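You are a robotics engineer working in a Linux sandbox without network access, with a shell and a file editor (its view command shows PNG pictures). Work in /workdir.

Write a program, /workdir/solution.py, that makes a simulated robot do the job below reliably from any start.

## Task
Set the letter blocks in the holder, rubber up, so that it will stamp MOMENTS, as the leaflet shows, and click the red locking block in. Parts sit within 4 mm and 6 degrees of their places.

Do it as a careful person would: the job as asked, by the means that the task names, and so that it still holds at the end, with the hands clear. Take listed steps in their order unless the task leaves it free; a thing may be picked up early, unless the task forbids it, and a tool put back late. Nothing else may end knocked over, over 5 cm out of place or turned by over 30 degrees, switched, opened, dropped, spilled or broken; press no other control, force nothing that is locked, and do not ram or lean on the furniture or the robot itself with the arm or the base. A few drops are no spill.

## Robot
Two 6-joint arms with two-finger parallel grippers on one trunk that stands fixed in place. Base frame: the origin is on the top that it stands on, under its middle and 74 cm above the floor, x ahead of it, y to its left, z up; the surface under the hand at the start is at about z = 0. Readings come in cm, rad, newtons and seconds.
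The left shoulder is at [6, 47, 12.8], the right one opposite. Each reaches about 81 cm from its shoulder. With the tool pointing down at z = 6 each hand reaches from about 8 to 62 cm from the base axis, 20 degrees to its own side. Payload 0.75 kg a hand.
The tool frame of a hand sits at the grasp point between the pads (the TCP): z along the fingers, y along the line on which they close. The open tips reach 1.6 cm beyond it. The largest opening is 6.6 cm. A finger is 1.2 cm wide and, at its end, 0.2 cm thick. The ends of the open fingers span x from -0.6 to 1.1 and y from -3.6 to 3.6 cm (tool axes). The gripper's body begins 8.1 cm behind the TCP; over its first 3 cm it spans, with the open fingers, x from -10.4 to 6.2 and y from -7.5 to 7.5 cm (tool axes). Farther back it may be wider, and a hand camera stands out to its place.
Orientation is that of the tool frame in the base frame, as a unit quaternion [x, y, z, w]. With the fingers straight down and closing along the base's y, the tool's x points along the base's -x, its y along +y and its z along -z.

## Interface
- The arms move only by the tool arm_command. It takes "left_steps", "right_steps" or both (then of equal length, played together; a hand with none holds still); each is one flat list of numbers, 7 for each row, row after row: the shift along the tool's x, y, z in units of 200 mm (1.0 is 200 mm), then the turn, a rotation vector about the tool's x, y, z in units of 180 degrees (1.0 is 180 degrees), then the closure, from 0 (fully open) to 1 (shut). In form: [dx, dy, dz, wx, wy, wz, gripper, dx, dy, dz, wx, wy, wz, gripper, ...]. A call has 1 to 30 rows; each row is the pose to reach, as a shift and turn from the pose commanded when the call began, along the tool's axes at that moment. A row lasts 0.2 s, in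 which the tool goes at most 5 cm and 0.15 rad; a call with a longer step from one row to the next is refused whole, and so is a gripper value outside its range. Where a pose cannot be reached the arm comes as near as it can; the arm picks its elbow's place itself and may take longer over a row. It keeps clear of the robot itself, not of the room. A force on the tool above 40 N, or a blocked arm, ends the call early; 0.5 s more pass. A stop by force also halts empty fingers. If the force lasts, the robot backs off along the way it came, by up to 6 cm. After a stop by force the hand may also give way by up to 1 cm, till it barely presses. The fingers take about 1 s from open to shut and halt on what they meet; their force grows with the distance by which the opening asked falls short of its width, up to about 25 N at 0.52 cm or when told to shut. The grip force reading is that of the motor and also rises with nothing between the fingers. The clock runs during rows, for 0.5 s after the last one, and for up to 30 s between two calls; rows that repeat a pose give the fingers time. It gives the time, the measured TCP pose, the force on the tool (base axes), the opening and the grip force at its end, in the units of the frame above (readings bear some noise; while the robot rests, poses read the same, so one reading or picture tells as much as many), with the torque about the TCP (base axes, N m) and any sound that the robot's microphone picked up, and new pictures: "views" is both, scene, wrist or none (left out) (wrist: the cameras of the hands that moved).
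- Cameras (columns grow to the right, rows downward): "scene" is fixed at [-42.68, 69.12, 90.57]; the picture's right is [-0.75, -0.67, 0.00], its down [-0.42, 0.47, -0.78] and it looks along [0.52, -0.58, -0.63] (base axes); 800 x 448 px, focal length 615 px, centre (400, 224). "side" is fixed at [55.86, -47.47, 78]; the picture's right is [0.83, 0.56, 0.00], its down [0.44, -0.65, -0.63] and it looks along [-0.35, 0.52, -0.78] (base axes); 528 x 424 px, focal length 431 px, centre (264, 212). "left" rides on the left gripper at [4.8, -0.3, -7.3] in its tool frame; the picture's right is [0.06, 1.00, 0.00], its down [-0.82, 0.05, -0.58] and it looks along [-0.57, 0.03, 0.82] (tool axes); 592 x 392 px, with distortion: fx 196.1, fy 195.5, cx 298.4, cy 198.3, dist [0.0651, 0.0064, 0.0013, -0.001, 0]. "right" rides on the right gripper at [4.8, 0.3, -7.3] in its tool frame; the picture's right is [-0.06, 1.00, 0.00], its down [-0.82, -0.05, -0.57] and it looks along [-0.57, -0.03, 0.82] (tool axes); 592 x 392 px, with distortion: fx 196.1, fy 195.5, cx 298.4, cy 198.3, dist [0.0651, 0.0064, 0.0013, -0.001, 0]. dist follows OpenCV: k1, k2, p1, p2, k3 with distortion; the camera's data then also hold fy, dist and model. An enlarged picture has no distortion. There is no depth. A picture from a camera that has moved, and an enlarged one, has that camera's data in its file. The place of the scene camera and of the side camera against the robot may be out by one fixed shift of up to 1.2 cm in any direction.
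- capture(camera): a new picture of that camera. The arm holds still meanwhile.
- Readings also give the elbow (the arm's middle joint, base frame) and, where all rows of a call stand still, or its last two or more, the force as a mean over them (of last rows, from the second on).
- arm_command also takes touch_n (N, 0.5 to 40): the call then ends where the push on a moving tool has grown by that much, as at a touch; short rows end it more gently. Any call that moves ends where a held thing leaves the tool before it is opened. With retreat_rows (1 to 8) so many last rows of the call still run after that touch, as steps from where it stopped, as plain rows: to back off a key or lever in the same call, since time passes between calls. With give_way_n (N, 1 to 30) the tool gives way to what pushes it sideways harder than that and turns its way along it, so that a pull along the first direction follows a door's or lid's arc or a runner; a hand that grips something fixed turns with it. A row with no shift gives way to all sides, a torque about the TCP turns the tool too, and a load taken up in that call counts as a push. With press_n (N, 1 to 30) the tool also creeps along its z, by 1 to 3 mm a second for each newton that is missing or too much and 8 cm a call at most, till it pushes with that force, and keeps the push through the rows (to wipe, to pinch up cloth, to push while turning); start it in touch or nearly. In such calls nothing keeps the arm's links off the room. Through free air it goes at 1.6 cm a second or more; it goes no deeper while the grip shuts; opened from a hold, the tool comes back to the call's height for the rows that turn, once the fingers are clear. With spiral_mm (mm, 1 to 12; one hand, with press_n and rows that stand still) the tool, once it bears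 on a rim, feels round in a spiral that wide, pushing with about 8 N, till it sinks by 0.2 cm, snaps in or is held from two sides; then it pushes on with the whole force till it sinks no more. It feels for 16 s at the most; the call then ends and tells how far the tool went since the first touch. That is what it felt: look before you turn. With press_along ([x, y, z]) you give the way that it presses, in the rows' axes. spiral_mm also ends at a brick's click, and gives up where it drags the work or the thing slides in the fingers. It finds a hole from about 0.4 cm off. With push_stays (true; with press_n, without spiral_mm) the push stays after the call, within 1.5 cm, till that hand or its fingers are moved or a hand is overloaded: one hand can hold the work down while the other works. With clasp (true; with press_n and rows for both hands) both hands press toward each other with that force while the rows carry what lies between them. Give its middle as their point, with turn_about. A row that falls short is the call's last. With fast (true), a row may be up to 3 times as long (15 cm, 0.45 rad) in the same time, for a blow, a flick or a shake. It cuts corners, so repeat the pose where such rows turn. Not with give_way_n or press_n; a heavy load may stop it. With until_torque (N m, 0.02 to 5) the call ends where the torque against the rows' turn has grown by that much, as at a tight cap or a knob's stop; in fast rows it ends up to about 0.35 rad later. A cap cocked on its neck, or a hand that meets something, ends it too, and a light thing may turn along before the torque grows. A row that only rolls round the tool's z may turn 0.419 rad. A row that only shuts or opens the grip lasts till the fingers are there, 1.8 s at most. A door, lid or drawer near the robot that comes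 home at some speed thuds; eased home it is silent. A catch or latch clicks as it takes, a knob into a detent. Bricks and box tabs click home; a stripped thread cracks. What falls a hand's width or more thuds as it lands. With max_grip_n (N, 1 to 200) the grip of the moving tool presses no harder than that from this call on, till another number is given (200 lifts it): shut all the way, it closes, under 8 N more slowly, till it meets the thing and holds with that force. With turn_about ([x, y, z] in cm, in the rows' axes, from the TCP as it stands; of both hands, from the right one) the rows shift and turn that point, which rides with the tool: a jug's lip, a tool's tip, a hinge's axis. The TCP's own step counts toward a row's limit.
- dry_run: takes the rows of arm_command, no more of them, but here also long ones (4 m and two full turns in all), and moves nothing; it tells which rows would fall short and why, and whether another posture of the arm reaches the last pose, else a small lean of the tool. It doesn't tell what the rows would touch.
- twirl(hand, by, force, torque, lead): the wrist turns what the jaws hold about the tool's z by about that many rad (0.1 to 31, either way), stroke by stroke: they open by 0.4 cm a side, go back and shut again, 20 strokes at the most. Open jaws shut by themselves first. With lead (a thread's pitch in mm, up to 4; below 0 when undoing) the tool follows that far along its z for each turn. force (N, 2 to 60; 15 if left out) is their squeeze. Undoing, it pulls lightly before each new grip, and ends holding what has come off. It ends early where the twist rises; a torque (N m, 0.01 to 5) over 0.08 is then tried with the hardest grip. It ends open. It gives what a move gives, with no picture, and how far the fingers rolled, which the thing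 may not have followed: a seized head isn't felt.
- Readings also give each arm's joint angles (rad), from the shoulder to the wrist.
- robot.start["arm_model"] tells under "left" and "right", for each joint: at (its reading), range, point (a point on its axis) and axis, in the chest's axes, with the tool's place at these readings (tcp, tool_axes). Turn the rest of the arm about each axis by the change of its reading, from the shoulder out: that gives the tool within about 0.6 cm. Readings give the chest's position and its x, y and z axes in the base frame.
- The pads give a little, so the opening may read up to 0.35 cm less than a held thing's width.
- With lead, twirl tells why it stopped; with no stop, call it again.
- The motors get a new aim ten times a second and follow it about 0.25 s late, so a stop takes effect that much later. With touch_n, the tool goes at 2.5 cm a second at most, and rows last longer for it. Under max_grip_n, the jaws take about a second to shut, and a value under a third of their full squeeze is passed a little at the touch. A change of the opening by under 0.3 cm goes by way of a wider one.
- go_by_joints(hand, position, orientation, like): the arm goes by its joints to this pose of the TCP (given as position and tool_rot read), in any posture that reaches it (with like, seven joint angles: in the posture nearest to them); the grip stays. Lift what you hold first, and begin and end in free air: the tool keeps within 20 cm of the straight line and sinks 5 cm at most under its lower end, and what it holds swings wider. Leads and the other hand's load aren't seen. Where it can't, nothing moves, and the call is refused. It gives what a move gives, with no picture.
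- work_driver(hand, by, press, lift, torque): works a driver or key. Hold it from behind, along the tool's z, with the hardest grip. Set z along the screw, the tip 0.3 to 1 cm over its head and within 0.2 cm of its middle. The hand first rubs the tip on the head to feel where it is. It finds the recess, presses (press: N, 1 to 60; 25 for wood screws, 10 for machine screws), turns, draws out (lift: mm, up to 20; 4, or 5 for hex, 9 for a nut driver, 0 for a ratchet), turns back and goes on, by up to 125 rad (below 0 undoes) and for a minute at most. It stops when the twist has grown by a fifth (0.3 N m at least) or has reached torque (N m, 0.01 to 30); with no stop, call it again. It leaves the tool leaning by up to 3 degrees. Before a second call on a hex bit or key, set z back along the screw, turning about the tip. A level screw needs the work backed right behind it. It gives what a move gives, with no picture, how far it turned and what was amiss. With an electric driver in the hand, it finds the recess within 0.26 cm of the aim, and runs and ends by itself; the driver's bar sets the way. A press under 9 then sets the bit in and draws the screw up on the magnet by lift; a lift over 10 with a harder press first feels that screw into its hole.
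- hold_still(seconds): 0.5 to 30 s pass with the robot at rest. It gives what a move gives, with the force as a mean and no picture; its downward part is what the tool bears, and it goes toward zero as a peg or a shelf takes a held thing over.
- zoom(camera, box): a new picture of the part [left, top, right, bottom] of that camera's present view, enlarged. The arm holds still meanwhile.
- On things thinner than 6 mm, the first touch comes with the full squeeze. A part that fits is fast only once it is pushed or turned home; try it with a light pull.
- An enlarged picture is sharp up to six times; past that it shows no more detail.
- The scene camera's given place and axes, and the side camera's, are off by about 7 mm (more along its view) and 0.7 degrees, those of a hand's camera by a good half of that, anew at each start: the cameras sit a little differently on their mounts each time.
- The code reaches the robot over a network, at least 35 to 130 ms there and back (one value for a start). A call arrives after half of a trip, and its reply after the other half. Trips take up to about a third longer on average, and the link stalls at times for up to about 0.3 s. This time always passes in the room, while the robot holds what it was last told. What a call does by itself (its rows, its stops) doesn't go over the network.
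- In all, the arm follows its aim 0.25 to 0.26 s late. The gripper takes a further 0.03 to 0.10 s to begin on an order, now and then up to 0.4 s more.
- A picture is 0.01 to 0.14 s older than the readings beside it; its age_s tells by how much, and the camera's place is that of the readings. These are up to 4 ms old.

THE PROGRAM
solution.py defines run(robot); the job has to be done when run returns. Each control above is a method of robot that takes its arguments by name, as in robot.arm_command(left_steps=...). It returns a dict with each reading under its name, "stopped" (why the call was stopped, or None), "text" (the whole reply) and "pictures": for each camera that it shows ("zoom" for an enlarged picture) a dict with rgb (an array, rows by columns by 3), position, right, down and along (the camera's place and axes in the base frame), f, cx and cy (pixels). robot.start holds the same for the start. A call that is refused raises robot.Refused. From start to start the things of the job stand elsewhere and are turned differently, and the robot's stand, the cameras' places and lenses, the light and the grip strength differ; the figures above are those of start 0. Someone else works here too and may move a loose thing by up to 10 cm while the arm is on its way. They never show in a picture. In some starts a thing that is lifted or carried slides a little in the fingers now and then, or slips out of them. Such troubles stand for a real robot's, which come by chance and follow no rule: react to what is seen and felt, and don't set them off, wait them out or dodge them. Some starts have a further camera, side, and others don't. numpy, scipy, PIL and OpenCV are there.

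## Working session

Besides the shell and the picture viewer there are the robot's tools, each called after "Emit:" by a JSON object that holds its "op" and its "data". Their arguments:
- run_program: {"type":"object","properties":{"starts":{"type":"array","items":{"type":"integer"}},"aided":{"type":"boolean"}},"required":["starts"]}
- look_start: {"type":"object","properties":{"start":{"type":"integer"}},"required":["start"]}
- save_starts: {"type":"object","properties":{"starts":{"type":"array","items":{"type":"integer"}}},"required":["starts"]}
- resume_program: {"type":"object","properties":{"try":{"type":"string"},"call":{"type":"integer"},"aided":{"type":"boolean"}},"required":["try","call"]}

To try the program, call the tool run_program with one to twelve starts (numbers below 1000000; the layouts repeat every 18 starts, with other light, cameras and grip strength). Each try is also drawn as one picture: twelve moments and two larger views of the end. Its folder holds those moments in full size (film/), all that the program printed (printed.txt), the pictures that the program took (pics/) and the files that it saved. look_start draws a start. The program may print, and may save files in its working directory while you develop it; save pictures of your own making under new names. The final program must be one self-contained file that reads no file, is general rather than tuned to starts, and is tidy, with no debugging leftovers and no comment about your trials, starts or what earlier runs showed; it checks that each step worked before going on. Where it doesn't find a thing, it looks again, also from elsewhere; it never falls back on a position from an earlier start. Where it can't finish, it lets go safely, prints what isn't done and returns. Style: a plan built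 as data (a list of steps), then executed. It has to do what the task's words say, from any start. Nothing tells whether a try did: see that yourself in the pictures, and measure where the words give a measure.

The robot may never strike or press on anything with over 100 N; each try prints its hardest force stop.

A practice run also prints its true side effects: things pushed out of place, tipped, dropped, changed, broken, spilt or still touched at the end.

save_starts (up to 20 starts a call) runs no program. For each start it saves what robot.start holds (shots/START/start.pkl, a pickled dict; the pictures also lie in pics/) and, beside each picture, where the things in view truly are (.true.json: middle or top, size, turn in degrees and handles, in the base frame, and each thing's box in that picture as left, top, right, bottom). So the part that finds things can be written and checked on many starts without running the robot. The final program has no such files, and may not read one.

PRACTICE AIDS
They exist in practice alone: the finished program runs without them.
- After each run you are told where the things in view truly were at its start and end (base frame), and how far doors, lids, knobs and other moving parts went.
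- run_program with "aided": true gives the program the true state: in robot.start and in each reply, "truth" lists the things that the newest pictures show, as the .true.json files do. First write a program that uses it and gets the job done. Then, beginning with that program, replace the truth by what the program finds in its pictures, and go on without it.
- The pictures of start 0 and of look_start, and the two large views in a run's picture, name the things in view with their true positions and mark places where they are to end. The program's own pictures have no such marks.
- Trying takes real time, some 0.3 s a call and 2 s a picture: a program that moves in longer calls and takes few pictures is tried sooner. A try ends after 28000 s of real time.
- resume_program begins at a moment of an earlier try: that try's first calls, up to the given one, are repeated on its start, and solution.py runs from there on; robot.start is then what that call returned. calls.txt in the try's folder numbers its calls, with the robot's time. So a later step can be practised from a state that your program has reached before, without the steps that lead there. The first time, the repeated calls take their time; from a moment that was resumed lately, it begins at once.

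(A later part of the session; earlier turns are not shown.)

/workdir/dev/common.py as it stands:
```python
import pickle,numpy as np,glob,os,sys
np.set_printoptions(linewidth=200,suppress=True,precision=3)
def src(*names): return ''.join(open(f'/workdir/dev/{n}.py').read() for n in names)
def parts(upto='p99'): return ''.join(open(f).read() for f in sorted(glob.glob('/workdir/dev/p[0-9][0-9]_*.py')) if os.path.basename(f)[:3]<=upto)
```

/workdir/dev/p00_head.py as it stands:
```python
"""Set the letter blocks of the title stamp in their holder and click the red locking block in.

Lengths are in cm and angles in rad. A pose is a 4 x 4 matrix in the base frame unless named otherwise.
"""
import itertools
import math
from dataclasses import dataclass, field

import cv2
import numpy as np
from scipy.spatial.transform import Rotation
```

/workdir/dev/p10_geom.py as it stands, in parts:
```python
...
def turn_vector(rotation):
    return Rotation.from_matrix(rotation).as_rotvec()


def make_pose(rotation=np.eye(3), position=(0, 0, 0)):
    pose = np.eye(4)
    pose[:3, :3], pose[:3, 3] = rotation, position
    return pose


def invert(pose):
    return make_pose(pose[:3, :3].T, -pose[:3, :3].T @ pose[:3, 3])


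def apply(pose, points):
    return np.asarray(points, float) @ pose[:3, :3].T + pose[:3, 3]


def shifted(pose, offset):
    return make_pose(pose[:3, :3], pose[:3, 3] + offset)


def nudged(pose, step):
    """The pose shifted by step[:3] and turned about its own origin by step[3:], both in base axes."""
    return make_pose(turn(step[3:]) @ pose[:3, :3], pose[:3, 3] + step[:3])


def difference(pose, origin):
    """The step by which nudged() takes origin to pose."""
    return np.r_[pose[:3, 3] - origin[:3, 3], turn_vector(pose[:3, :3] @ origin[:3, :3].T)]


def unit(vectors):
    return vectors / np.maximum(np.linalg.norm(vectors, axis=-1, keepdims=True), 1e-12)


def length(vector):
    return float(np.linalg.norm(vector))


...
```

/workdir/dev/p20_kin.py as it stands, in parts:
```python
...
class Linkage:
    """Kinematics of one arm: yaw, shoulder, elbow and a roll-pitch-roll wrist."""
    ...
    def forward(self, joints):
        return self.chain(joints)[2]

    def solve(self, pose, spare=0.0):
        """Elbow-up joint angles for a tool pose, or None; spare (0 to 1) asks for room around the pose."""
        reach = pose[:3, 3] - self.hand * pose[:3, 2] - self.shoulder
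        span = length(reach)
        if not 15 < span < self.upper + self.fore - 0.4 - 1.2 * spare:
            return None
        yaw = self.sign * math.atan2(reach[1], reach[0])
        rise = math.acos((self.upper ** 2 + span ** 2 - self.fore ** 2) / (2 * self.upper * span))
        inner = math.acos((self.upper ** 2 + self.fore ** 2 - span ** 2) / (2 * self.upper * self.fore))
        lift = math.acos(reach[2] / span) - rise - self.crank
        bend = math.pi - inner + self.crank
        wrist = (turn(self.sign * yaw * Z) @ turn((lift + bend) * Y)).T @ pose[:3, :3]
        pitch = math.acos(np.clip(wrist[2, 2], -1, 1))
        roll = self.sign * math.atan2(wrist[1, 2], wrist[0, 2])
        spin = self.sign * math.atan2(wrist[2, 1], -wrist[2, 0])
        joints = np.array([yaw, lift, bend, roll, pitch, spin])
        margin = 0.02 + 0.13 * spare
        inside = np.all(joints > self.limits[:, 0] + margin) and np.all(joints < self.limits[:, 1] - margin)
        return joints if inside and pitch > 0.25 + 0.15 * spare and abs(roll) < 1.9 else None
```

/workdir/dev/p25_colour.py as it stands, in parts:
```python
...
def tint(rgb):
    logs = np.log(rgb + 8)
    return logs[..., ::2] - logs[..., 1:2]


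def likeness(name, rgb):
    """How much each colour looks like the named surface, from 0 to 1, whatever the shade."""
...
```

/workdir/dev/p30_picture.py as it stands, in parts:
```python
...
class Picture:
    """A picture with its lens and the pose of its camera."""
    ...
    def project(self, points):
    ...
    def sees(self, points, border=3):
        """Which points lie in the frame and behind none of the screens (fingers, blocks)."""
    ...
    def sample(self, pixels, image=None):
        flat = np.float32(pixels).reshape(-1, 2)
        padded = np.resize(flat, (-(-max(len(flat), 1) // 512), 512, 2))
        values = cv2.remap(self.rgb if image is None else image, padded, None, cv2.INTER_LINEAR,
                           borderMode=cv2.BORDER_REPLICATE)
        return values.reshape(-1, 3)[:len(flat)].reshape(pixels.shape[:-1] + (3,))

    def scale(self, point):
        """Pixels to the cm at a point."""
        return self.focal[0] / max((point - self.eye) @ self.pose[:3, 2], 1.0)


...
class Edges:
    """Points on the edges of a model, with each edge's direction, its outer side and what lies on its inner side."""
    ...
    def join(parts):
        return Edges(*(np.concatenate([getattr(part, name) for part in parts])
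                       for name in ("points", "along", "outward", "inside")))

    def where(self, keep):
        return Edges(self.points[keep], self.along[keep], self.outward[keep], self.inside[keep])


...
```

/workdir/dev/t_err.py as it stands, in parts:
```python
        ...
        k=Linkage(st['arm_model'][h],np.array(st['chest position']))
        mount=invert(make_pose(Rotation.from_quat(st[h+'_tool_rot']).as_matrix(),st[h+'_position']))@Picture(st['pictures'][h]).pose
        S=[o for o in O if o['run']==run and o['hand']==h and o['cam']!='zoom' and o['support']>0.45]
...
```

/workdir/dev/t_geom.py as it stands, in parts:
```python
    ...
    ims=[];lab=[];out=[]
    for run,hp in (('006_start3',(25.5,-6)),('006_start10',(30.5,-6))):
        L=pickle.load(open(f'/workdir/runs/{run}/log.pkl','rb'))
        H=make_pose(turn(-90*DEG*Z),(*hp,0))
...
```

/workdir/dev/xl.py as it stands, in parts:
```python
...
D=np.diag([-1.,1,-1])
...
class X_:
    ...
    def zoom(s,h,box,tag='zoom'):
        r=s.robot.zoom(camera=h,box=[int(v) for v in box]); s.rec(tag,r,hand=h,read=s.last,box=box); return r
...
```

```bash
cd /workdir/dev; cat > t_glyph3.py <<'E'
from common import *
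import cv2
from PIL import Image,ImageDraw,ImageFont
M=pickle.load(open('glyph.pkl','rb'))
def render(ch,sw):
    f=ImageFont.load_default(800); im=Image.new('L',(1400,1400)); ImageDraw.Draw(im).text((200,100),ch,font=f,fill=255,stroke_width=sw)
    a=np.array(im); ys,xs=np.nonzero(a>127); a=a[ys.min():ys.max()+1,xs.min():xs.max()+1][:,::-1]
    return a
out=[]
for n in 'MOTENSR':
    im=M[n]; g=im.max(-1); body=np.percentile(g[60:280,100:240],85); dark=np.percentile(g[60:280,100:240],15)
    m=np.uint8(g<dark+0.35*(body-dark)); k,lab,st,cen=cv2.connectedComponentsWithStats(m)
    i=[j for j in range(1,k) if st[j,0]>25 and st[j,1]>25 and st[j,4]>3000][0]; x,y,w,h,_=st[i]; m=(lab==i)[y:y+h,x:x+w]
    res=[]
    for sw in (10,15,20,25,30):
        a=render(n,sw); b=cv2.resize(a,(w,h),interpolation=cv2.INTER_AREA)>127
        res.append((round((b&m).sum()/(b|m).sum(),3),sw,round(a.shape[1]/a.shape[0]*2.3,2)))
    print(n,w/h*2.3,res)
for n in 'SO':
    a=render(n,20); h,w=a.shape
    cs,_=cv2.findContours(np.pad(np.uint8(a>127),2),cv2.RETR_CCOMP,cv2.CHAIN_APPROX_NONE)
    for c in cs:
        p=cv2.approxPolyDP(c,6,True)[:,0]-2.
        p=np.c_[p[:,0]-(w-1)/2,-(p[:,1]-(h-1)/2)]*230/(h-1); print(n,len(p),', '.join(f'{u:.0f}, {v:.0f}' for u,v in p))
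E
python t_glyph3.py
```

```text
M 2.5410480349344975 [(np.float64(0.765), 10, 2.29), (np.float64(0.816), 15, 2.29), (np.float64(0.855), 20, 2.29), (np.float64(0.892), 25, 2.29), (np.float64(0.891), 30, 2.29)]
O 2.072961373390558 [(np.float64(0.772), 10, 2.1), (np.float64(0.834), 15, 2.1), (np.float64(0.893), 20, 2.11), (np.float64(0.936), 25, 2.11), (np.float64(0.939), 30, 2.11)]
T 1.7495726495726494 [(np.float64(0.732), 10, 1.94), (np.float64(0.804), 15, 1.94), (np.float64(0.866), 20, 1.95), (np.float64(0.926), 25, 1.96), (np.float64(0.949), 30, 1.96)]
E 1.6471615720524015 [(np.float64(0.837), 10, 1.56), (np.float64(0.903), 15, 1.57), (np.float64(0.952), 20, 1.58), (np.float64(0.951), 25, 1.59), (np.float64(0.909), 30, 1.6)]
N 1.9017316017316015 [(np.float64(0.893), 10, 1.81), (np.float64(0.953), 15, 1.82), (np.float64(0.962), 20, 1.83), (np.float64(0.919), 25, 1.84), (np.float64(0.878), 30, 1.85)]
S 1.3879310344827585 [(np.float64(0.792), 10, 1.63), (np.float64(0.828), 15, 1.64), (np.float64(0.846), 20, 1.65), (np.float64(0.842), 25, 1.66), (np.float64(0.815), 30, 1.67)]
R 1.8299999999999998 [(np.float64(0.77), 10, 1.69), (np.float64(0.818), 15, 1.7), (np.float64(0.855), 20, 1.71), (np.float64(0.851), 25, 1.72), (np.float64(0.833), 30, 1.73)]
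S 43 -10, 115, -38, 109, -62, 91, -75, 69, -80, 43, -74, 39, -42, 40, -30, 68, -18, 77, -6, 80, 13, 78, 26, 71, 30, 59, 29, 44, 23, 36, 12, 29, -38, 14, -63, -1, -78, -23, -83, -53, -74, -81, -55, -100, -31, -112, 3, -115, 35, -109, 59, -94, 76, -70, 83, -44, 76, -37, 45, -38, 30, -65, 19, -75, 6, -79, -23, -77, -38, -65, -40, -46, -30, -29, 47, 1, 64, 17, 72, 38, 70, 70, 52, 96, 23, 112
O 20 -19, 114, -40, 109, -62, 97, -89, 67, -99, 44, -104, 21, -103, -28, -89, -68, -74, -87, -60, -98, -23, -113, 23, -113, 44, -107, 63, -97, 90, -65, 104, -21, 103, 29, 89, 67, 62, 97, 27, 112
O 16 -5, 80, 23, 76, 43, 62, 55, 42, 61, 13, 60, -22, 50, -53, 30, -73, 5, -80, -23, -76, -42, -63, -56, -40, -62, -7, -59, 28, -49, 53, -32, 72
```

```bash
cd /workdir/dev; cat > t_f0.py <<'E'
from common import *
import cv2
L=pickle.load(open('/workdir/runs/006_start3/log.pkl','rb'))
ims=[]
for i,e in enumerate(L):
    if e['tag']=='fing' and e['r'].get('pictures'):
        for c,p in e['r']['pictures'].items():
            if c=='zoom': ims.append(p['rgb'][:392]); print(i,e['hand'],c,e['read'][e['hand']+'_finger_gap'])
fs=['/workdir/runs/010_start9/pics/003_left.png',sorted(glob.glob('/workdir/runs/012_start9/pics/*left.png'))[4],'/workdir/runs/010_start9/pics/013_left.png']
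ims+=[cv2.imread(f)[...,::-1] for f in fs]
ims=[np.uint8(255*(i/255)**0.55) for i in ims]
cv2.imwrite('/workdir/v/a.png',np.vstack([np.hstack(ims[i:i+3]) for i in(0,3,6)])[...,::-1])
E
python t_f0.py
```

```text
8 right zoom 6.6
10 right zoom 3.0
12 right zoom 0.58
62 left zoom 6.57
64 left zoom 2.97
66 left zoom 0.61
```

View /workdir/v/a.png

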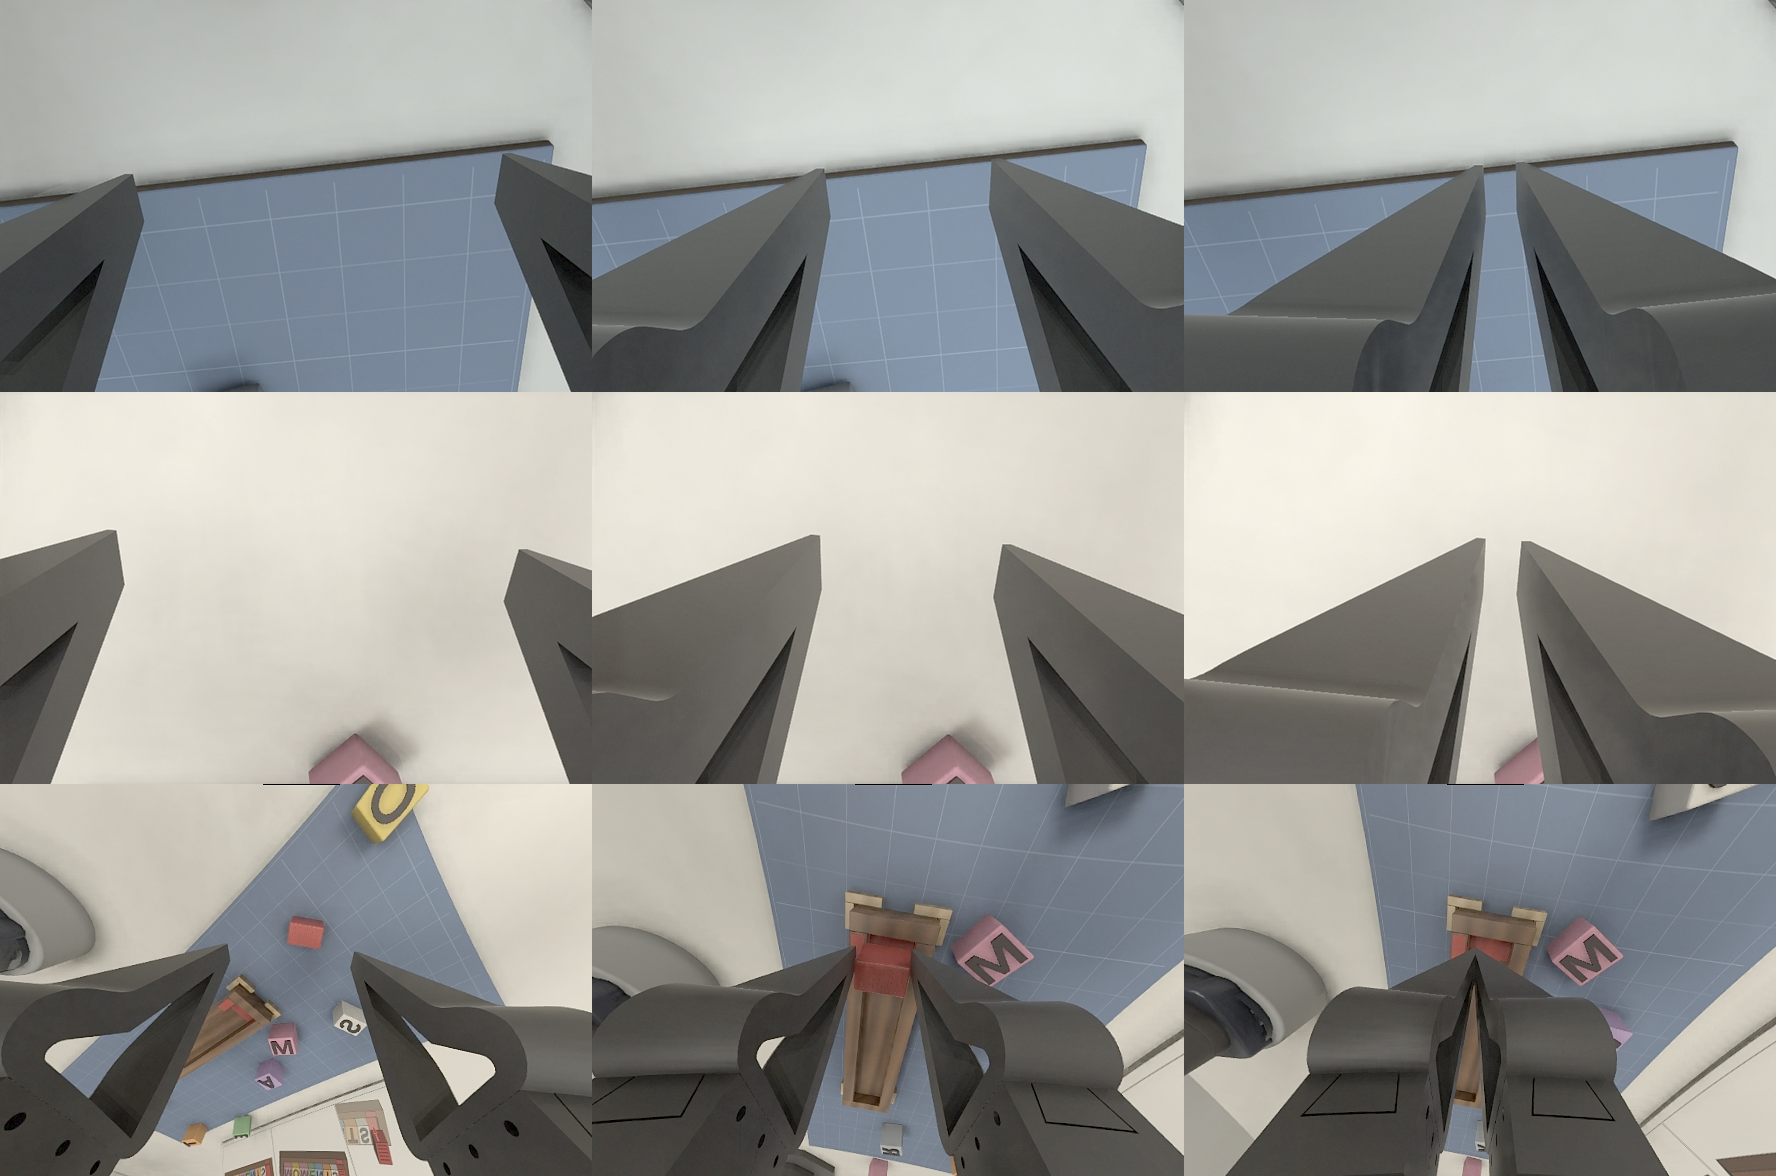

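```bash
cd /workdir/dev; cat > t_f1.py <<'E'
from common import *
exec(parts('p49'))
from scipy.optimize import least_squares
S=[]
for run in('006_start3','006_start10'):
    L=pickle.load(open(f'/workdir/runs/{run}/log.pkl','rb')); st=L[0]['r']
    for e in L:
        p=e['r'].get('pictures',{}).get('zoom')
        if e['tag']=='fing' and p:
            h=e['hand']; pic=Picture(p)
            mount=invert(make_pose(Rotation.from_quat(st[h+'_tool_rot']).as_matrix(),st[h+'_position']))@Picture(st['pictures'][h]).pose
            g=pic.rgb.max(-1); th=(np.percentile(g[380:,:20],50)+np.percentile(g[300:,285:305],50))/2
            m=np.uint8(cv2.GaussianBlur(g,(0,0),.8)<th); m=cv2.morphologyEx(m,cv2.MORPH_OPEN,np.ones((5,5)))
            pts=[]
            for c in cv2.findContours(m,cv2.RETR_EXTERNAL,cv2.CHAIN_APPROX_NONE)[0]:
                if len(c)<300: continue
                c=c[:,0]; c=c[(c[:,0]>30)&(c[:,0]<560)&(c[:,1]<388)][::4]; pts.append(c)
            S.append(dict(k=(run,h),pic=pic,mount=mount,gap=e['read'][h+'_finger_gap'],pts=np.vstack(pts).astype(float)))
keys=sorted({s['k'] for s in S})
def segs(v,gap):
    for s in(-1,1):
        f=np.array([1,s,1]); o=np.array([0,s*gap/2,0])
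        yield (np.array([.6,0,1.6])*f+o,np.array([v[3],0,1.6])*f+o)
        yield (np.array([.6,v[4],1.6])*f+o,np.array([v[0],v[1],-3.5])*f+o)
        yield (np.array([v[3],0,1.6])*f+o,np.array([v[2],0,-5])*f+o)
def res(v):
    r=[]
    for s in S:
        d=v[5+6*keys.index(s['k']):][:6]; s['pic'].pose=nudged(s['mount'],d); D=[]
        for a,b in segs(v,s['gap']):
            a,b=s['pic'].project(np.array([a,b])); t=np.clip((s['pts']-a)@(b-a)/((b-a)@(b-a)),0,1)
            D.append(np.linalg.norm(s['pts']-a-t[:,None]*(b-a),axis=1))
        r+=list(np.min(D,0)*.5)
    return np.r_[r,(v[5:].reshape(-1,6)/[.3,.3,.3,.006,.006,.006]).ravel()*.5]
v=np.r_[1.5,2,-1.5,-.6,.15,np.zeros(24)]
for fs in(10,3,1): v=least_squares(res,v,loss='cauchy',f_scale=fs).x
print(v[:5]); print(keys); print(v[5:].reshape(-1,6)*[1,1,1,57,57,57],np.median(np.abs(res(v)))*2)
print([ (s['k'][1],s['mount'][:3,3]) for s in S[::3]])
# triangulate knuckle points, left camera start 9
L=pickle.load(open('/workdir/runs/012_start9/log.pkl','rb')); st=L[0]['r']; h='left'
pic=Picture(st['pictures'][h]); pic.pose=invert(make_pose(Rotation.from_quat(st[h+'_tool_rot']).as_matrix(),st[h+'_position']))@pic.pose
for name,obs in dict(tip=[(6.6,-1,228,160),(6.6,1,354,168),(0,1,291,170)],kn_out_top=[(0,-1,165,203),(0,1,385,217),(2.9,1,470,222),(2.9,-1,80,198)],kn_out=[(0,-1,124,265),(0,1,433,285),(2.9,1,528,295)],
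   inner_low=[(6.6,-1,152,350),(6.6,1,405,365),(2.9,-1,212,350),(2.9,1,346,360)]).items():
    f=least_squares(lambda p:np.ravel([pic.project(np.array([p[0],s*(p[1]+g/2),p[2]]))-(u,w) for g,s,u,w in obs]),[0,1,-3]); print(name,f.x,f.fun)
E
python t_f1.py
```

```text
Still running in the background as job /tmp/bash_jobs.1000/e682f2ffe3ab (pid 2291).
```

```bash
kill -- -$(cat /tmp/bash_jobs.1000/e682f2ffe3ab/pid); cat /tmp/bash_jobs.1000/e682f2ffe3ab/stdout; cd /workdir/dev; sed -i "s/loss='cauchy',f_scale=fs)/loss='soft_l1',f_scale=fs,max_nfev=25,x_scale='jac')/" t_f1.py; export OMP_NUM_THREADS=1 OPENBLAS_NUM_THREADS=1; time timeout 200 python t_f1.py
```

```text
[ 2.74   1.944 -0.789 -1.185 -8.619]
[('006_start10', 'left'), ('006_start10', 'right'), ('006_start3', 'left'), ('006_start3', 'right')]
[[  5.095  -1.157   0.093  -3.388 -23.284  -3.036]
 [  0.263  -0.712   0.715  -1.978  -5.221  -3.225]
 [  1.919   0.01    1.578   0.733 -26.151   1.81 ]
 [  0.829  -0.132   0.331  -0.857  -7.422   3.116]] 7.742774097105
[('right', array([ 4.707,  0.293, -7.238])), ('left', array([ 4.723, -0.321, -7.326])), ('right', array([ 4.797,  0.238, -7.206])), ('left', array([ 4.853, -0.301, -7.345]))]
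tip [ 0.467 -0.222  1.441] [ 4.685  2.705  4.367  1.595  0.892 -3.867]
kn_out_top [ 2.035  2.549 -3.961] [14.59   2.341 29.382 -0.977 13.146 -2.3   21.287  4.411]
kn_out [ 1.04   3.174 -4.889] [10.772  8.263 16.099 -1.767 -2.879 -5.614]
inner_low [-3.747  0.925 -4.688] [ 7.854  6.347  5.298 -5.474  6.559  4.195 10.823 -3.897]
real	0m46.353s
user	0m40.081s
sys	0m1.094s
```

```bash
cd /workdir/dev; cat > t_f1.py <<'E'
from common import *
exec(parts('p49'))
from scipy.optimize import least_squares
def mount(st,h): return invert(make_pose(Rotation.from_quat(st[h+'_tool_rot']).as_matrix(),st[h+'_position']))@Picture(st['pictures'][h]).pose
L=pickle.load(open('/workdir/runs/006_start3/log.pkl','rb')); m=mount(L[0]['r'],'left'); pic=Picture(L[62]['r']['pictures']['zoom'])
P={'A':[(6.6,-1,116,138),(6.6,1,519,157),(2.97,-1,227,143),(2.97,1,410,152),(.61,-1,301,147),(.61,1,337,149)],
   'B':[(6.6,-1,124,192),(6.6,1,504,209),(2.97,-1,229,197),(2.97,1,401,205),(.61,1,333,203)],
   'U':[(6.6,-1,0,166),(6.6,1,591,181),(2.97,-1,0,222),(2.97,1,591,223),(.61,-1,18,285),(.61,1,591,268)],
   'I':[(6.6,-1,51,391),(6.6,1,570,391),(2.97,-1,185,391),(2.97,1,441,391),(.61,-1,272,391),(.61,1,358,391)]}
def pr(p,g,s): return pic.project(np.array([p[0],s*(p[1]+g/2),p[2]]))
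def res(v):
    pic.pose=nudged(m,v[:6]); r=[]
    A=[.6,v[6],1.6]; B=[v[7],v[6],v[12]]
    for g,s,u,w in P['A']: r+=list(pr(A,g,s)-(u,w))
    for g,s,u,w in P['B']: r+=list(pr(B,g,s)-(u,w))
    for k,a,b in(('U',[.6,v[6]+.15,1.6],[v[8],v[9],-3.5]),('I',B,[v[10],v[11],-5])):
        for g,s,u,w in P[k]:
            p,q=pr(a,g,s),pr(b,g,s); d=unit(q-p); r.append(d[0]*(w-p[1])-d[1]*(u-p[0]))
    return np.r_[r,v[:6]/[.3,.3,.3,.006,.006,.006],(v[12]-1.6)/.1]
f=least_squares(res,np.r_[np.zeros(6),0,-.6,1.5,2,-1.5,0,1.6]); print(f.x[:3],np.degrees(f.x[3:6]),f.x[6:]); print(f.fun.round(1))
L=pickle.load(open('/workdir/runs/012_start9/log.pkl','rb')); m=mount(L[0]['r'],'left'); pic=Picture(L[0]['r']['pictures']['left'])
g=least_squares(lambda v:(setattr(pic,'pose',shifted(m,v)),np.ravel([pr([.6,f.x[6],1.6],g,s)-(u,w) for g,s,u,w in [(6.6,-1,228,160),(6.6,1,354,168),(0,1,291,170)]]))[1],np.zeros(3)); print(g.x,g.fun)
for name,obs in dict(kn_out_top=[(0,-1,165,203),(0,1,385,217),(2.9,1,470,222),(2.9,-1,80,198)],kn_out=[(0,-1,124,265),(0,1,433,285),(2.9,1,528,295)],
   inner_low=[(6.6,-1,152,350),(6.6,1,405,365),(2.9,-1,212,350),(2.9,1,346,360)]).items():
    f=least_squares(lambda p:np.ravel([pr(p,g,s)-(u,w) for g,s,u,w in obs]),[0,1,-3]); print(name,f.x,f.fun)
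E
echo 'export OMP_NUM_THREADS=1 OPENBLAS_NUM_THREADS=1' > env.sh; sed -i '1i import os; os.environ["OMP_NUM_THREADS"]=os.environ["OPENBLAS_NUM_THREADS"]="1"' common.py; time timeout 200 python t_f1.py
```

```text
[-0.158 -0.264  0.068] [ 0.129 -0.023  0.496] [ 0.005 -0.383  1.748  2.087 -2.641  0.567  1.584]
[ 0.2  0.1 -0.4  0.9  1.4  0.6 -0.2  0.5 -0.4  0.2  1.3  0.  -0.9  0.1 -0.4  0.8  0.1  0.  -0.4  0.   0.  -1.1 -1.   2.2  2.   0.7 -0.7 -0.3 -1.7 -1.7  0.5  0.8  0.5  0.1 -0.5 -0.9  0.2  0.4 -0.1
  1.4 -0.2]
[ 0.449  0.237 -0.484] [-0.389  2.422 -0.326  1.388  0.721 -3.852]
kn_out_top [ 2.845  2.078 -4.892] [10.318  2.103 11.404 -1.969  4.659 -2.834  3.241  3.696]
kn_out [ 2.243  2.48  -5.87 ] [ 0.663  8.174  0.875 -3.022  0.502 -5.494]
inner_low [-2.85   0.73  -5.305] [-0.859  6.461 -0.921 -6.269  1.639  3.978  1.865 -4.649]
real	0m3.589s
user	0m1.813s
sys	0m0.451s
```

```bash
cd /workdir/dev; cat > p45_block.py <<'E'

# ---------------------------------------------------------------- the blocks

# A block's frame lies in the middle of its body: x along the row, y to the letter's head, z to the marked face.
WIDTHS = {"M": 3.1, "O": 2.7, "E": 2.2, "N": 2.5, "T": 2.4, "S": 2.0, "A": 2.8, "R": 2.4, "red": 2.0}
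RUBBER, ROUNDING = 0.25, 0.1

# Outlines of the rubber letters as x, y, x, y, ... in 0.1 mm, with the rubber on their left.
OUTLINES = {
    "M": [[-125, -115, -80, -115, -78, 45, -19, -115, 19, -115, 78, 45, 80, -115, 125, -115, 125, 115, 52, 115, 0, -42,
           -52, 115, -125, 115]],
    "O": [[-25, 114, -62, 98, -88, 67, -104, 22, -104, -22, -88, -67, -62, -98, -25, -114, 25, -114, 62, -98, 88, -67,
           104, -22, 104, 22, 88, 67, 62, 98, 25, 114],
          [-14, 76, 14, 76, 40, 61, 55, 35, 60, 0, 55, -35, 40, -61, 14, -76, -14, -76, -40, -61, -55, -35, -60, 0,
           -55, 35, -40, 61]],
    "E": [[-74, 115, -74, 78, 38, 78, 38, 20, -66, 20, -66, -16, 38, -16, 38, -78, -80, -78, -80, -115, 80, -115, 80, 115]],
    "N": [[-95, 115, -95, -115, -41, -115, 54, 52, 54, -115, 95, -115, 95, 115, 41, 115, -54, -52, -54, 115]],
    "T": [[-88, 115, -88, 78, -22, 78, -22, -115, 22, -115, 22, 78, 88, 78, 88, 115]],
    "S": [[-18, 115, -42, 105, -59, 82, -64, 57, -34, 54, -25, 71, -10, 79, 12, 79, 28, 68, 31, 45, 14, 30, -46, 8,
           -62, -8, -70, -34, -68, -69, -50, -98, -20, -114, 23, -114, 56, -92, 69, -52, 38, -48, 26, -71, 12, -78,
           -18, -78, -32, -66, -36, -48, -28, -33, 48, 3, 62, 28, 65, 60, 55, 89, 38, 107, 17, 115]],
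    "A": [[-28, 115, -109, -115, -62, -115, -43, -59, 43, -59, 62, -115, 109, -115, 28, 115], [0, 68, 31, -21, -31, -21]],
    "R": [[-18, 115, -52, 106, -75, 80, -83, 46, -75, 14, -60, -6, -41, -19, -91, -115, -46, -115, -2, -28, 47, -28,
           47, -115, 91, -115, 91, 115], [-15, 78, 47, 78, 47, 10, 0, 10, -30, 26, -39, 50, -32, 68]],
    "red": [],
}
CORNERS = np.array(list(itertools.product((-1, 1), repeat=3)), float)


class Kind:
    """The shape of one sort of block."""

    def __init__(self, name):
        self.name = name
        self.half = np.array([WIDTHS[name] / 2, 1.5, 1.25 if name == "red" else 1.3])
        self.outlines = [np.c_[np.reshape(outline, (-1, 2)) / 100, np.full(len(outline) // 2, self.half[2])]
                         for outline in OUTLINES[name]]
        strokes = [Edges.line(start, end, np.cross(unit(end - start), Z), "dark", 0.09)
                   for outline in self.outlines for start, end in zip(outline, np.roll(outline, -1, axis=0))]
        self.letter = Edges.join(strokes) if strokes else None

    def edges(self, eye, scale):
        lines, core = [], self.half - ROUNDING
        for axis, first, second in itertools.product(range(3), (-1, 1), (-1, 1)):
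            along, one, other = np.eye(3)[axis], first * np.eye(3)[axis - 1], second * np.eye(3)[axis - 2]
            middle = (one + other) * core
            facing = sorted((unit(eye - middle) @ one, unit(eye - middle) @ other))
            if facing[0] > 0.2:
                normal, inside = unit(one + other), "any"
            elif facing[0] < 0 < facing[1]:
                normal, inside = unit(np.cross(along, eye - middle)), self.name
                normal = normal * np.sign(normal @ (one + other))
            else:
                continue
            middle, reach = middle + ROUNDING * normal, along * (core[axis] - 0.1)
            lines.append(Edges.line(middle - reach, middle + reach, normal, inside, 0.09))
        if self.letter and unit(eye - self.half * Z)[2] > 0.25:
            rise = RUBBER * (np.sum((eye - self.letter.points) * self.letter.outward, axis=1) < 0)
            lines.append(replace(self.letter, points=self.letter.points + np.outer(rise, Z)))
        return Edges.join(lines)


KINDS = {name: Kind(name) for name in WIDTHS}


class Patch:
    """The part of a picture round a place, as seen straight on, for trying out poses of a block."""
    HALF_STENCIL = 3.0

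    def __init__(self, picture, place, kind, slack, fineness=7):
        self.eye, self.place, self.kind, self.fineness = picture.eye, place, kind, fineness
        ahead = unit(place - self.eye)
        right = unit(np.cross(picture.pose[:3, 1], ahead))
        self.axes = np.column_stack([right, np.cross(ahead, right), ahead])
        self.slack, self.middle = round(slack * fineness), round(self.HALF_STENCIL * fineness)
        steps = np.arange(-self.middle - self.slack, self.middle + self.slack + 1) / fineness
        points = place + steps[None, :, None] * self.axes[:, 0] + steps[:, None, None] * self.axes[:, 1]
        rgb, self.seen = picture.sample(picture.project(points)), np.float32(picture.sees(points))
        body = likeness(kind.name, rgb)
        light = np.percentile(rgb.max(axis=2)[body >= 0.6 * body.max()], 80)
        dark = np.clip((0.7 * light - rgb.max(axis=2)) / (0.25 * light), 0, 1) * rubber_likeness(rgb)
        self.body = np.float32(2 * body * (1 - dark) - 1) * self.seen
        self.dark = np.float32(2 * dark - 1) * self.seen

    def stencil(self, points, hull):
        image = np.zeros((2 * self.middle + 1,) * 2, np.uint8)
        shapes = []
        for shape in points:
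            local = (shape - self.eye) @ self.axes
            pixels = local[:, :2] / local[:, 2:] * length(self.place - self.eye) * self.fineness
            shapes.append(np.int32(np.round((3 * (pixels + self.middle) + 1) * 8)))
        image = cv2.resize(image, None, fx=3, fy=3)
        cv2.fillPoly(image, [cv2.convexHull(shapes[0])] if hull else shapes, 255, cv2.LINE_8, 3)
        return cv2.resize(image, None, fx=1 / 3, fy=1 / 3, interpolation=cv2.INTER_AREA).astype(np.float32) / 255

    def match(self, rotation):
        """The best place for the block turned so: the area it explains (cm2), the share of its own, and its pose."""
        pose = make_pose(rotation, self.place)
        body = self.stencil([apply(pose, CORNERS * (self.kind.half - 0.06))], True)
        merit, area = cv2.matchTemplate(self.body, body, cv2.TM_CCORR), body.sum()
        if self.kind.outlines and unit(self.eye - self.place) @ rotation[:, 2] > 0.2:
            letter = self.stencil([apply(pose, outline + 0.6 * RUBBER * Z) for outline in self.kind.outlines], False)
            merit += cv2.matchTemplate(self.dark - self.body, letter, cv2.TM_CCORR)
        _, best, _, corner = cv2.minMaxLoc(merit)
        ray = self.place - self.eye + self.axes[:, :2] @ (np.array(corner) - self.slack) / self.fineness
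        return best / self.fineness ** 2, best / area, make_pose(rotation, self.eye + ray * (self.place - self.eye)[2] / ray[2])
E
sed -i 's/from dataclasses import dataclass, field/from dataclasses import dataclass, field, replace/' p00_head.py
cat > p35_hand.py <<'E'

# ---------------------------------------------------------------- the hand's shape

OPEN_GAP, TIP = 6.6, 1.6

# One finger in the tool's frame, with y counted from its pad: the outline that the hand's camera sees.
FINGER_OUTLINE = np.array([[-0.5, 0, TIP], [0.5, 0, TIP], [0.5, 0.15, TIP], [1.65, 2.1, -3.5], [2.9, 2.2, -4.9],
                           [2.9, 9, -4.9], [-3.6, 9, -7], [-3.6, 0.5, -7], [-2.75, 0.55, -5]])


def both_fingers(points, gap):
    return [(points + gap / 2 * Y) * (1, side, 1) for side in (-1, 1)]


def finger_edges(gap):
    lines = []
    for outline, inward in zip(both_fingers(FINGER_OUTLINE, gap), (Y, -Y)):
        far, near, outer, knuckle, root = outline[[0, 1, 2, 3, -1]]
        lines += [Edges.line(far + 0.1 * X, near - 0.1 * X, inward, "dark", 0.05),
                  Edges.line(outer, outer + 0.3 * (knuckle - outer), X, "dark", 0.1),
                  Edges.line(far, far + 0.2 * (root - far), inward, "dark", 0.15)]
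    return lambda eye, scale: Edges.join(lines)


def finger_screen(picture, tool, gap):
    """A test for what the fingers hide in a picture from the hand's own camera."""
    mask = np.zeros((picture.height, picture.width), np.uint8)
    for outline in both_fingers(FINGER_OUTLINE, gap):
        shape = [np.int32(picture.project(apply(tool, outline)))]
        cv2.fillPoly(mask, shape, 1)
        cv2.polylines(mask, shape, True, 1, round(picture.focal[0] / 25))

    def hides(eye, points):
        pixels = np.clip(picture.project(points), 0, (picture.width - 1, picture.height - 1)).astype(int)
        beside = np.abs((points - tool[:3, 3]) @ tool[:3, 1]) > gap / 2 + 0.25
        return beside & (mask[pixels[..., 1], pixels[..., 0]] > 0)
    return hides
E
cat >> p25_colour.py <<'E'


def rubber_likeness(rgb):
    return np.exp(-np.sum(tint(rgb) ** 2, axis=-1) / 0.3 ** 2)


def white_balance(pictures):
    """Gains that turn the table, the commonest bright surface, into a neutral light grey."""
    colours = np.vstack([rgb[:rgb.shape[0] // 2:4, ::4].reshape(-1, 3) for rgb in pictures]).astype(np.float32)
    bright = colours[colours.min(axis=1) >= np.percentile(colours.min(axis=1), 80)]
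    return 170 / np.median(bright, axis=0)
E
cat > p50_arm.py <<'E'

# ---------------------------------------------------------------- moving an arm

class Setback(Exception):
    """A step did not work out; it may be tried again."""


class Slack:
    """Learns how far each soft joint rests from its command: a sag, less a friction band against its motion."""

    def __init__(self):
        self.state = np.column_stack([np.zeros(6), [0.003, 0.011, 0.008, 0.002, 0.004, 0.003]])
        self.state[1, 0] = 0.01
        self.doubt = np.array([np.diag([sag, band]) ** 2 for sag, band in
                               zip((0.003, 0.012, 0.006, 0.003, 0.003, 0.003), 0.3 * self.state[:, 1])])

    def command(self, joints, way):
        return joints - self.state[:, 0] + way * self.state[:, 1]

    def learn(self, lag, way, travel):
        self.doubt[:, 0, 0] += (0.0004 + 0.006 * min(travel, 0.5)) ** 2
        self.doubt[:, 1, 1] += 0.0002 ** 2
        for joint in np.flatnonzero(way):
            slope = np.array([1, -way[joint]])
            spread = self.doubt[joint] @ slope
            gain = spread / (slope @ spread + 0.0015 ** 2)
            self.state[joint] += gain * (lag[joint] - slope @ self.state[joint])
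            self.doubt[joint] -= np.outer(gain, spread)
        self.state[:, 1] = np.clip(self.state[:, 1], 0, 0.02)


class Arm:
    """One arm with its hand and camera. Its poses are true ones: the readings corrected by the calibration."""

    def __init__(self, robot, name):
        self.robot, self.name, self.side = robot, name, 1 if name == "left" else -1
        self.linkage = Linkage(robot.start["arm_model"][name], np.array(robot.start["chest position"]))
        self.errors = np.zeros(12)
        self.slack, self.balance, self.closure = Slack(), np.ones(3), 0.0
        self.take_readings(robot.start)
        self.lens = Picture(robot.start["pictures"][name])
        self.given_mount = invert(self.read_pose) @ self.lens.given
        self.command, self.synced = self.read_pose, False

    def take_readings(self, reply):
        self.read_pose = make_pose(Rotation.from_quat(reply[self.name + "_tool_rot"]).as_matrix(), reply[self.name + "_position"])
        self.joints = self.linkage.refine(np.delete(reply[self.name + "_joint angles"], 2), self.read_pose)
        self.gap, self.force = reply[self.name + "_finger_gap"], np.array(reply[self.name + "_wrist_force"])
        self.text = reply.get("text", "")

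    @property
    def true_joints(self):
        return self.joints + self.errors[:6]

    @property
    def pose(self):
        return self.linkage.forward(self.true_joints)

    @property
    def mount(self):
        return nudged(self.given_mount, self.errors[6:])

    def camera(self, joints, errors):
        return self.linkage.forward(joints + errors[:6]) @ nudged(self.given_mount, errors[6:])

    def line(self, start, pose, step):
        """True joint angles along a straight line from the joint angles start to a pose, or None."""
        end = self.linkage.solve(pose)
        if end is None:
            return None
        first = self.linkage.forward(start)
        turned = max(np.abs(end - start)[3:].max(), length(difference(pose, first)[3:]))
        count = math.ceil(max(length(pose[:3, 3] - first[:3, 3]) / step, turned / min(0.11, 0.06 * step), 1e-6))
        path = []
        for share in np.arange(1, count + 1) / count:
            rotation = self.linkage.forward(start + share * (end - start))[:3, :3]
            path.append(self.linkage.solve(make_pose(rotation, first[:3, 3] + share * (pose[:3, 3] - first[:3, 3]))))
            if path[-1] is None:
                return None
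        return path

    def rows(self, commands):
        rows = []
        for pose in commands:
            step = invert(self.command) @ pose
            rows += [*step[:3, 3] / 20, *turn_vector(step[:3, :3]) / math.pi, self.closure]
        return {self.name + "_steps": [float(value) for value in rows]}

    def send(self, poses):
        """Run these commanded poses, with rows put in between where a step is too long."""
        commands, last = [], self.command
        for pose in poses:
            step = difference(pose, last)
            count = math.ceil(max(length(step[:3]) / 4.8, length(step[3:]) / 0.145, 1e-6))
            commands += [nudged(last, step * (index + 1) / count) for index in range(count)]
            last = pose
        for first in range(0, len(commands), 30):
            reply = self.robot.arm_command(**self.rows(commands[first:first + 30]))
            self.take_readings(reply)
            self.command = commands[first:first + 30][-1]
            if reply["stopped"] or "out of reach" in self.text:
                self.command, self.synced = self.read_pose, False
                raise Setback(f"the {self.name} arm was stopped: {reply['stopped'] or 'out of reach'}")

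    def sync(self):
        """Make the commanded pose known; only in free air."""
        pose = self.linkage.forward(self.slack.command(self.joints, 0))
        self.take_readings(self.robot.go_by_joints(
            hand=self.name, position=pose[:3, 3].tolist(), orientation=Rotation.from_matrix(pose[:3, :3]).as_quat().tolist(),
            like=np.insert(self.joints, 2, 0).tolist()))
        self.command, self.synced = pose, True

    def follow(self, path, touching=False, push=(0, 0, 0)):
        """Go along true joint angles, making up for sag and friction; push is a force to end with."""
        path = np.array(path) - self.errors[:6]
        start, anchor, way, commands = self.joints, self.joints, np.zeros(6), []
        extra = self.linkage.torques(path[-1], push) / STIFFNESS
        for index, joints in enumerate(path):
            moved = np.abs(joints - anchor) > 0.0006
            way, anchor = np.where(moved, np.sign(joints - anchor), way), np.where(moved, joints, anchor)
            commands.append(self.slack.command(joints, way) + extra * (index + 1) / len(path))
        eased = self.slack.command(path[-1], 0) + extra
        self.send([self.linkage.forward(joints) for joints in commands + commands[-1:] * 3 + [eased]])
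        if not touching and self.synced:
            self.slack.learn(self.joints - commands[-1], way, np.abs(path[-1] - start)[:3].max())

    def move(self, *poses, step=3.5, **how):
        path = [self.true_joints]
        for pose in poses:
            leg = self.line(path[-1], pose, step)
            if leg is None:
                raise Setback(f"the {self.name} arm can't reach a pose")
            path += leg
        self.follow(path[1:], **how)

    def settle(self, pose, within):
        """Close in on a nearby pose."""
        for _ in range(5):
            error = difference(pose, self.pose)
            if length(error[:2]) < within and abs(error[2]) < 2 * within and length(error[3:]) < within / 8:
                return
            self.move(pose, step=1.0)

    def grip(self, gap):
        rows = 3 + round(abs(gap - self.gap))
        self.closure = 1 - gap / OPEN_GAP
        self.send([self.command] * rows)

    def look(self, place=None, field=None):
        """A picture from the hand's camera; given a place, an enlarged one that shows field cm either side of it."""
        if place is None:
            data = self.robot.capture(camera=self.name)["pictures"][self.name]
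        else:
            lens = self.lens
            lens.pose = self.pose @ self.mount
            size = np.array([lens.width, lens.height])
            half = size / lens.height * np.clip(field * lens.scale(place), lens.height / 12, lens.height / 2)
            middle = np.clip(lens.project(place), half, size - half)
            box = [int(round(value)) for value in (*(middle - half), *(middle + half))]
            data = self.robot.zoom(camera=self.name, box=box)["pictures"]["zoom"]
        picture = Picture(data, self.balance)
        picture.arm, picture.gap = self, self.gap
        picture.joints = self.linkage.refine(self.joints, picture.given @ invert(self.given_mount))
        self.joints = picture.joints
        self.locate(picture)
        return picture

    def locate(self, picture):
        """Give a picture its camera's pose by the present calibration."""
        picture.pose = self.camera(picture.joints, self.errors)
        picture.tool = picture.pose @ invert(self.mount)
        picture.screens = [finger_screen(picture, picture.tool, picture.gap)]
E
python - <<'E'
s=open('p20_kin.py').read()
s=s.replace('''    def solve(self''','''    def jacobian(self, joints):
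        pose = self.forward(joints)
        return np.column_stack([difference(self.forward(joints + 1e-4 * step), pose) for step in np.eye(6)]) / 1e-4

    def refine(self, joints, pose):
        """The joint angles near these that give the pose."""
        slope = self.jacobian(joints)
        for _ in range(3):
            joints = joints + np.linalg.lstsq(slope, difference(pose, self.forward(joints)), rcond=1e-5)[0]
        return joints

    def torques(self, joints, force):
        return self.jacobian(joints)[:3].T @ force

    def solve(self''')
open('p20_kin.py','w').write(s)
E
cat > t_stiff.py <<'E'
from common import *
exec(parts('p49'))
for run in('012_start9','009_start9'):
    L=pickle.load(open(f'/workdir/runs/{run}/log.pkl','rb')); st=L[0]['r']; h='left'
    k=Linkage(st['arm_model'][h],np.array(st['chest position']))
    for e in L:
        r=e['r']
        if e['tag']=='mv' and e['hand']==h and r['time_s']>56:
            q=k.refine(np.delete(r[h+'_joint angles'],2),make_pose(Rotation.from_quat(r[h+'_tool_rot']).as_matrix(),r[h+'_position'])); c=k.solve(make_pose(e['cmd'][h][1],e['cmd'][h][0]))
            print(np.round((q-c)*1000,1),k.torques(q,np.array(r[h+'_wrist_force'])).round(0),r[h+'_wrist_force'], (q-np.delete(r[h+'_joint angles'],2)).round(3))
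print(k.limits,k.hand,k.upper,k.fore)
E
python t_stiff.py
```

```text
[ 1.   6.5 -1.5  0.3  2.6  0.9] [-15. -89. -93.  -7. -24.   0.] [0.8, -1.1, 1.9] [-0.     0.    -0.    -0.001 -0.001  0.002]
[ 1.6  5.8 -3.1  0.3  4.8  1.4] [  26. -159. -127.   10.  -17.    0.] [-0.2, -1.2, 3.6] [ 0.    -0.001  0.001 -0.001 -0.001  0.002]
[ 1.8  9.3 -7.6  2.3  5.   0.8] [  30. -401. -340.   10.  -55.    0.] [0.5, -3.3, 9.0] [-0.001  0.001 -0.     0.001 -0.     0.001]
[  2.8  11.7 -11.4   2.3   6.5   0.3] [   3. -347. -323.   -2.  -68.    0.] [1.3, -3.6, 7.6] [-0.001  0.002 -0.002  0.001  0.002  0.   ]
[ 2.5  9.2 -7.2  2.4  0.3 -1.4] [  15. -352. -365.    3.  -94.    0.] [1.5, -4.9, 7.5] [-0.002 -0.001  0.001  0.001 -0.001 -0.   ]
[ 4.6  3.5 -9.5  1.9  2.1  0.9] [  -7. -480. -414.   -7.  -71.    0.] [1.6, -3.7, 10.8] [-0.    -0.001  0.     0.    -0.001  0.001]
[  5.1  -2.3 -12.   -2.   12.    2.9] [  80. -649. -370.   30.   36.    0.] [-2.2, 0.3, 15.9] [-0.001 -0.    -0.001 -0.002 -0.001  0.002]
[  6.   -6.4 -17.   -0.6  14.1   3.1] [  14. -723. -386.    1.   57.    0.] [-1.1, 1.9, 17.9] [-0.001 -0.001  0.    -0.001 -0.002  0.003]
[  7.2 -13.9 -16.6   0.9   9.5   0.8] [  65. -825. -570.   21.  -27.    0.] [-0.8, -2.3, 19.6] [-0.002  0.001 -0.001  0.001  0.001 -0.001]
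[  8.9 -17.7 -20.    2.3   9.6  -3.9] [  72. -973. -612.   24.    8.    0.] [-1.6, -0.7, 23.5] [-0.001 -0.    -0.    -0.    -0.001  0.003]
[  9.9 -18.  -24.7   2.5  10.1  -8.8] [   68. -1048.  -660.    22.     6.     0.] [-1.5, -0.7, 25.3] [-0.002  0.001 -0.002 -0.    -0.    -0.   ]
[ 1.   9.9 11.8 -1.5 -7.1 -9.4] [  8. 202. 158.   6.  17.   0.] [-0.6, 1.0, -4.7] [ 0.    -0.    -0.001 -0.001  0.     0.002]
[ 0.2 24.9 13.1 -0.3 -6.2 -6.4] [ -1. 243.  71.   1. -64.   0.] [1.0, -2.5, -6.4] [-0.001  0.001 -0.     0.001  0.     0.001]
[ 1.1 29.2 21.9 -1.2 -7.7  6.3] [-35. 186. 123. -15.  -2.   0.] [0.7, 0.6, -4.5] [ 0.    -0.001  0.002 -0.    -0.003  0.001]
[ 3.5  5.4 -0.6 -3.   3.4  5.4] [  8. -76. -73.   4. -17.   0.] [0.1, -0.8, 1.7] [-0.002 -0.     0.     0.002  0.    -0.002]
[ 3.8  5.1 -2.  -3.9  3.2  6.4] [   1. -216. -175.    2.  -28.    0.] [0.4, -1.1, 5.0] [-0.001  0.001 -0.002  0.001  0.001 -0.   ]
[ 5.9 -0.1 -5.2 -5.6  3.5  6.6] [  20. -524. -370.   12.  -32.    0.] [-0.1, -1.1, 12.5] [ 0.    -0.     0.001 -0.002 -0.002  0.003]
[ 5.4 -8.4 -5.1 -0.3  1.1  2. ] [  21. -648. -421.   14.  -17.    0.] [-0.5, -0.1, 15.7] [-0.001 -0.001  0.002  0.001 -0.003 -0.002]
[  6.  -13.9  -9.7   1.3   4.3   0.4] [  50. -854. -520.   27.   -1.    0.] [-1.6, 0.8, 20.9] [-0.001 -0.001  0.001  0.002 -0.002 -0.001]
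[  7.7 -19.5 -13.    1.8   4.2   3.3] [  51. -965. -614.   29.  -21.    0.] [-1.4, 0.2, 23.4] [-0.    -0.001  0.002  0.001 -0.004  0.001]
[  9.1 -23.2 -15.1   2.7   1.1  -1.5] [   63. -1051.  -625.    34.     1.     0.] [-2.2, 1.5, 25.7] [-0.001 -0.     0.001  0.    -0.003  0.   ]
[  9.9 -27.3 -21.5   2.9   7.1  -0.6] [  105. -1382.  -772.    52.    32.     0.] [-4.0, 3.4, 34.1] [-0.     0.     0.001  0.    -0.003 -0.   ]
[-0. -0.  0. -0.  0.  0.] [  31. -139.  -83.   13.   -0.    0.] [-0.8, 0.0, 3.4] [ 0.     0.001 -0.003 -0.     0.     0.004]
[-4.2 17.2  9.1  6.1 -4.3 -3.3] [ 61. 121.  59.  23. -10.   0.] [-1.1, -1.2, -3.0] [-0.002  0.    -0.002  0.002  0.     0.001]
[-3.8 16.6  9.9  5.9 -4.5 -2.7] [-46. 138. 112. -21.  17.   0.] [0.8, 1.0, -3.2] [-0.001 -0.001 -0.001  0.001 -0.001  0.   ]
[-3.4 12.5 11.7  5.9 -2.2 -4.9] [ -9. 159. 159.  -6.  39.   0.] [-0.4, 1.7, -3.6] [-0.001  0.     0.     0.003  0.001 -0.001]
[-3.6 14.5 13.4  5.8 -5.9 -5. ] [ -5. 117.  83.  -4.   5.   0.] [0.1, 0.1, -2.8] [-0.001 -0.    -0.001  0.002 -0.001 -0.   ]
[[-3.054  3.054]
 [-1.815  1.222]
 [ 0.035  3.107]
 [-3.054  3.054]
 [-1.833  2.199]
 [-3.054  3.054]] 19.97200791107394 30.59268866902679 30.00033833142553
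```

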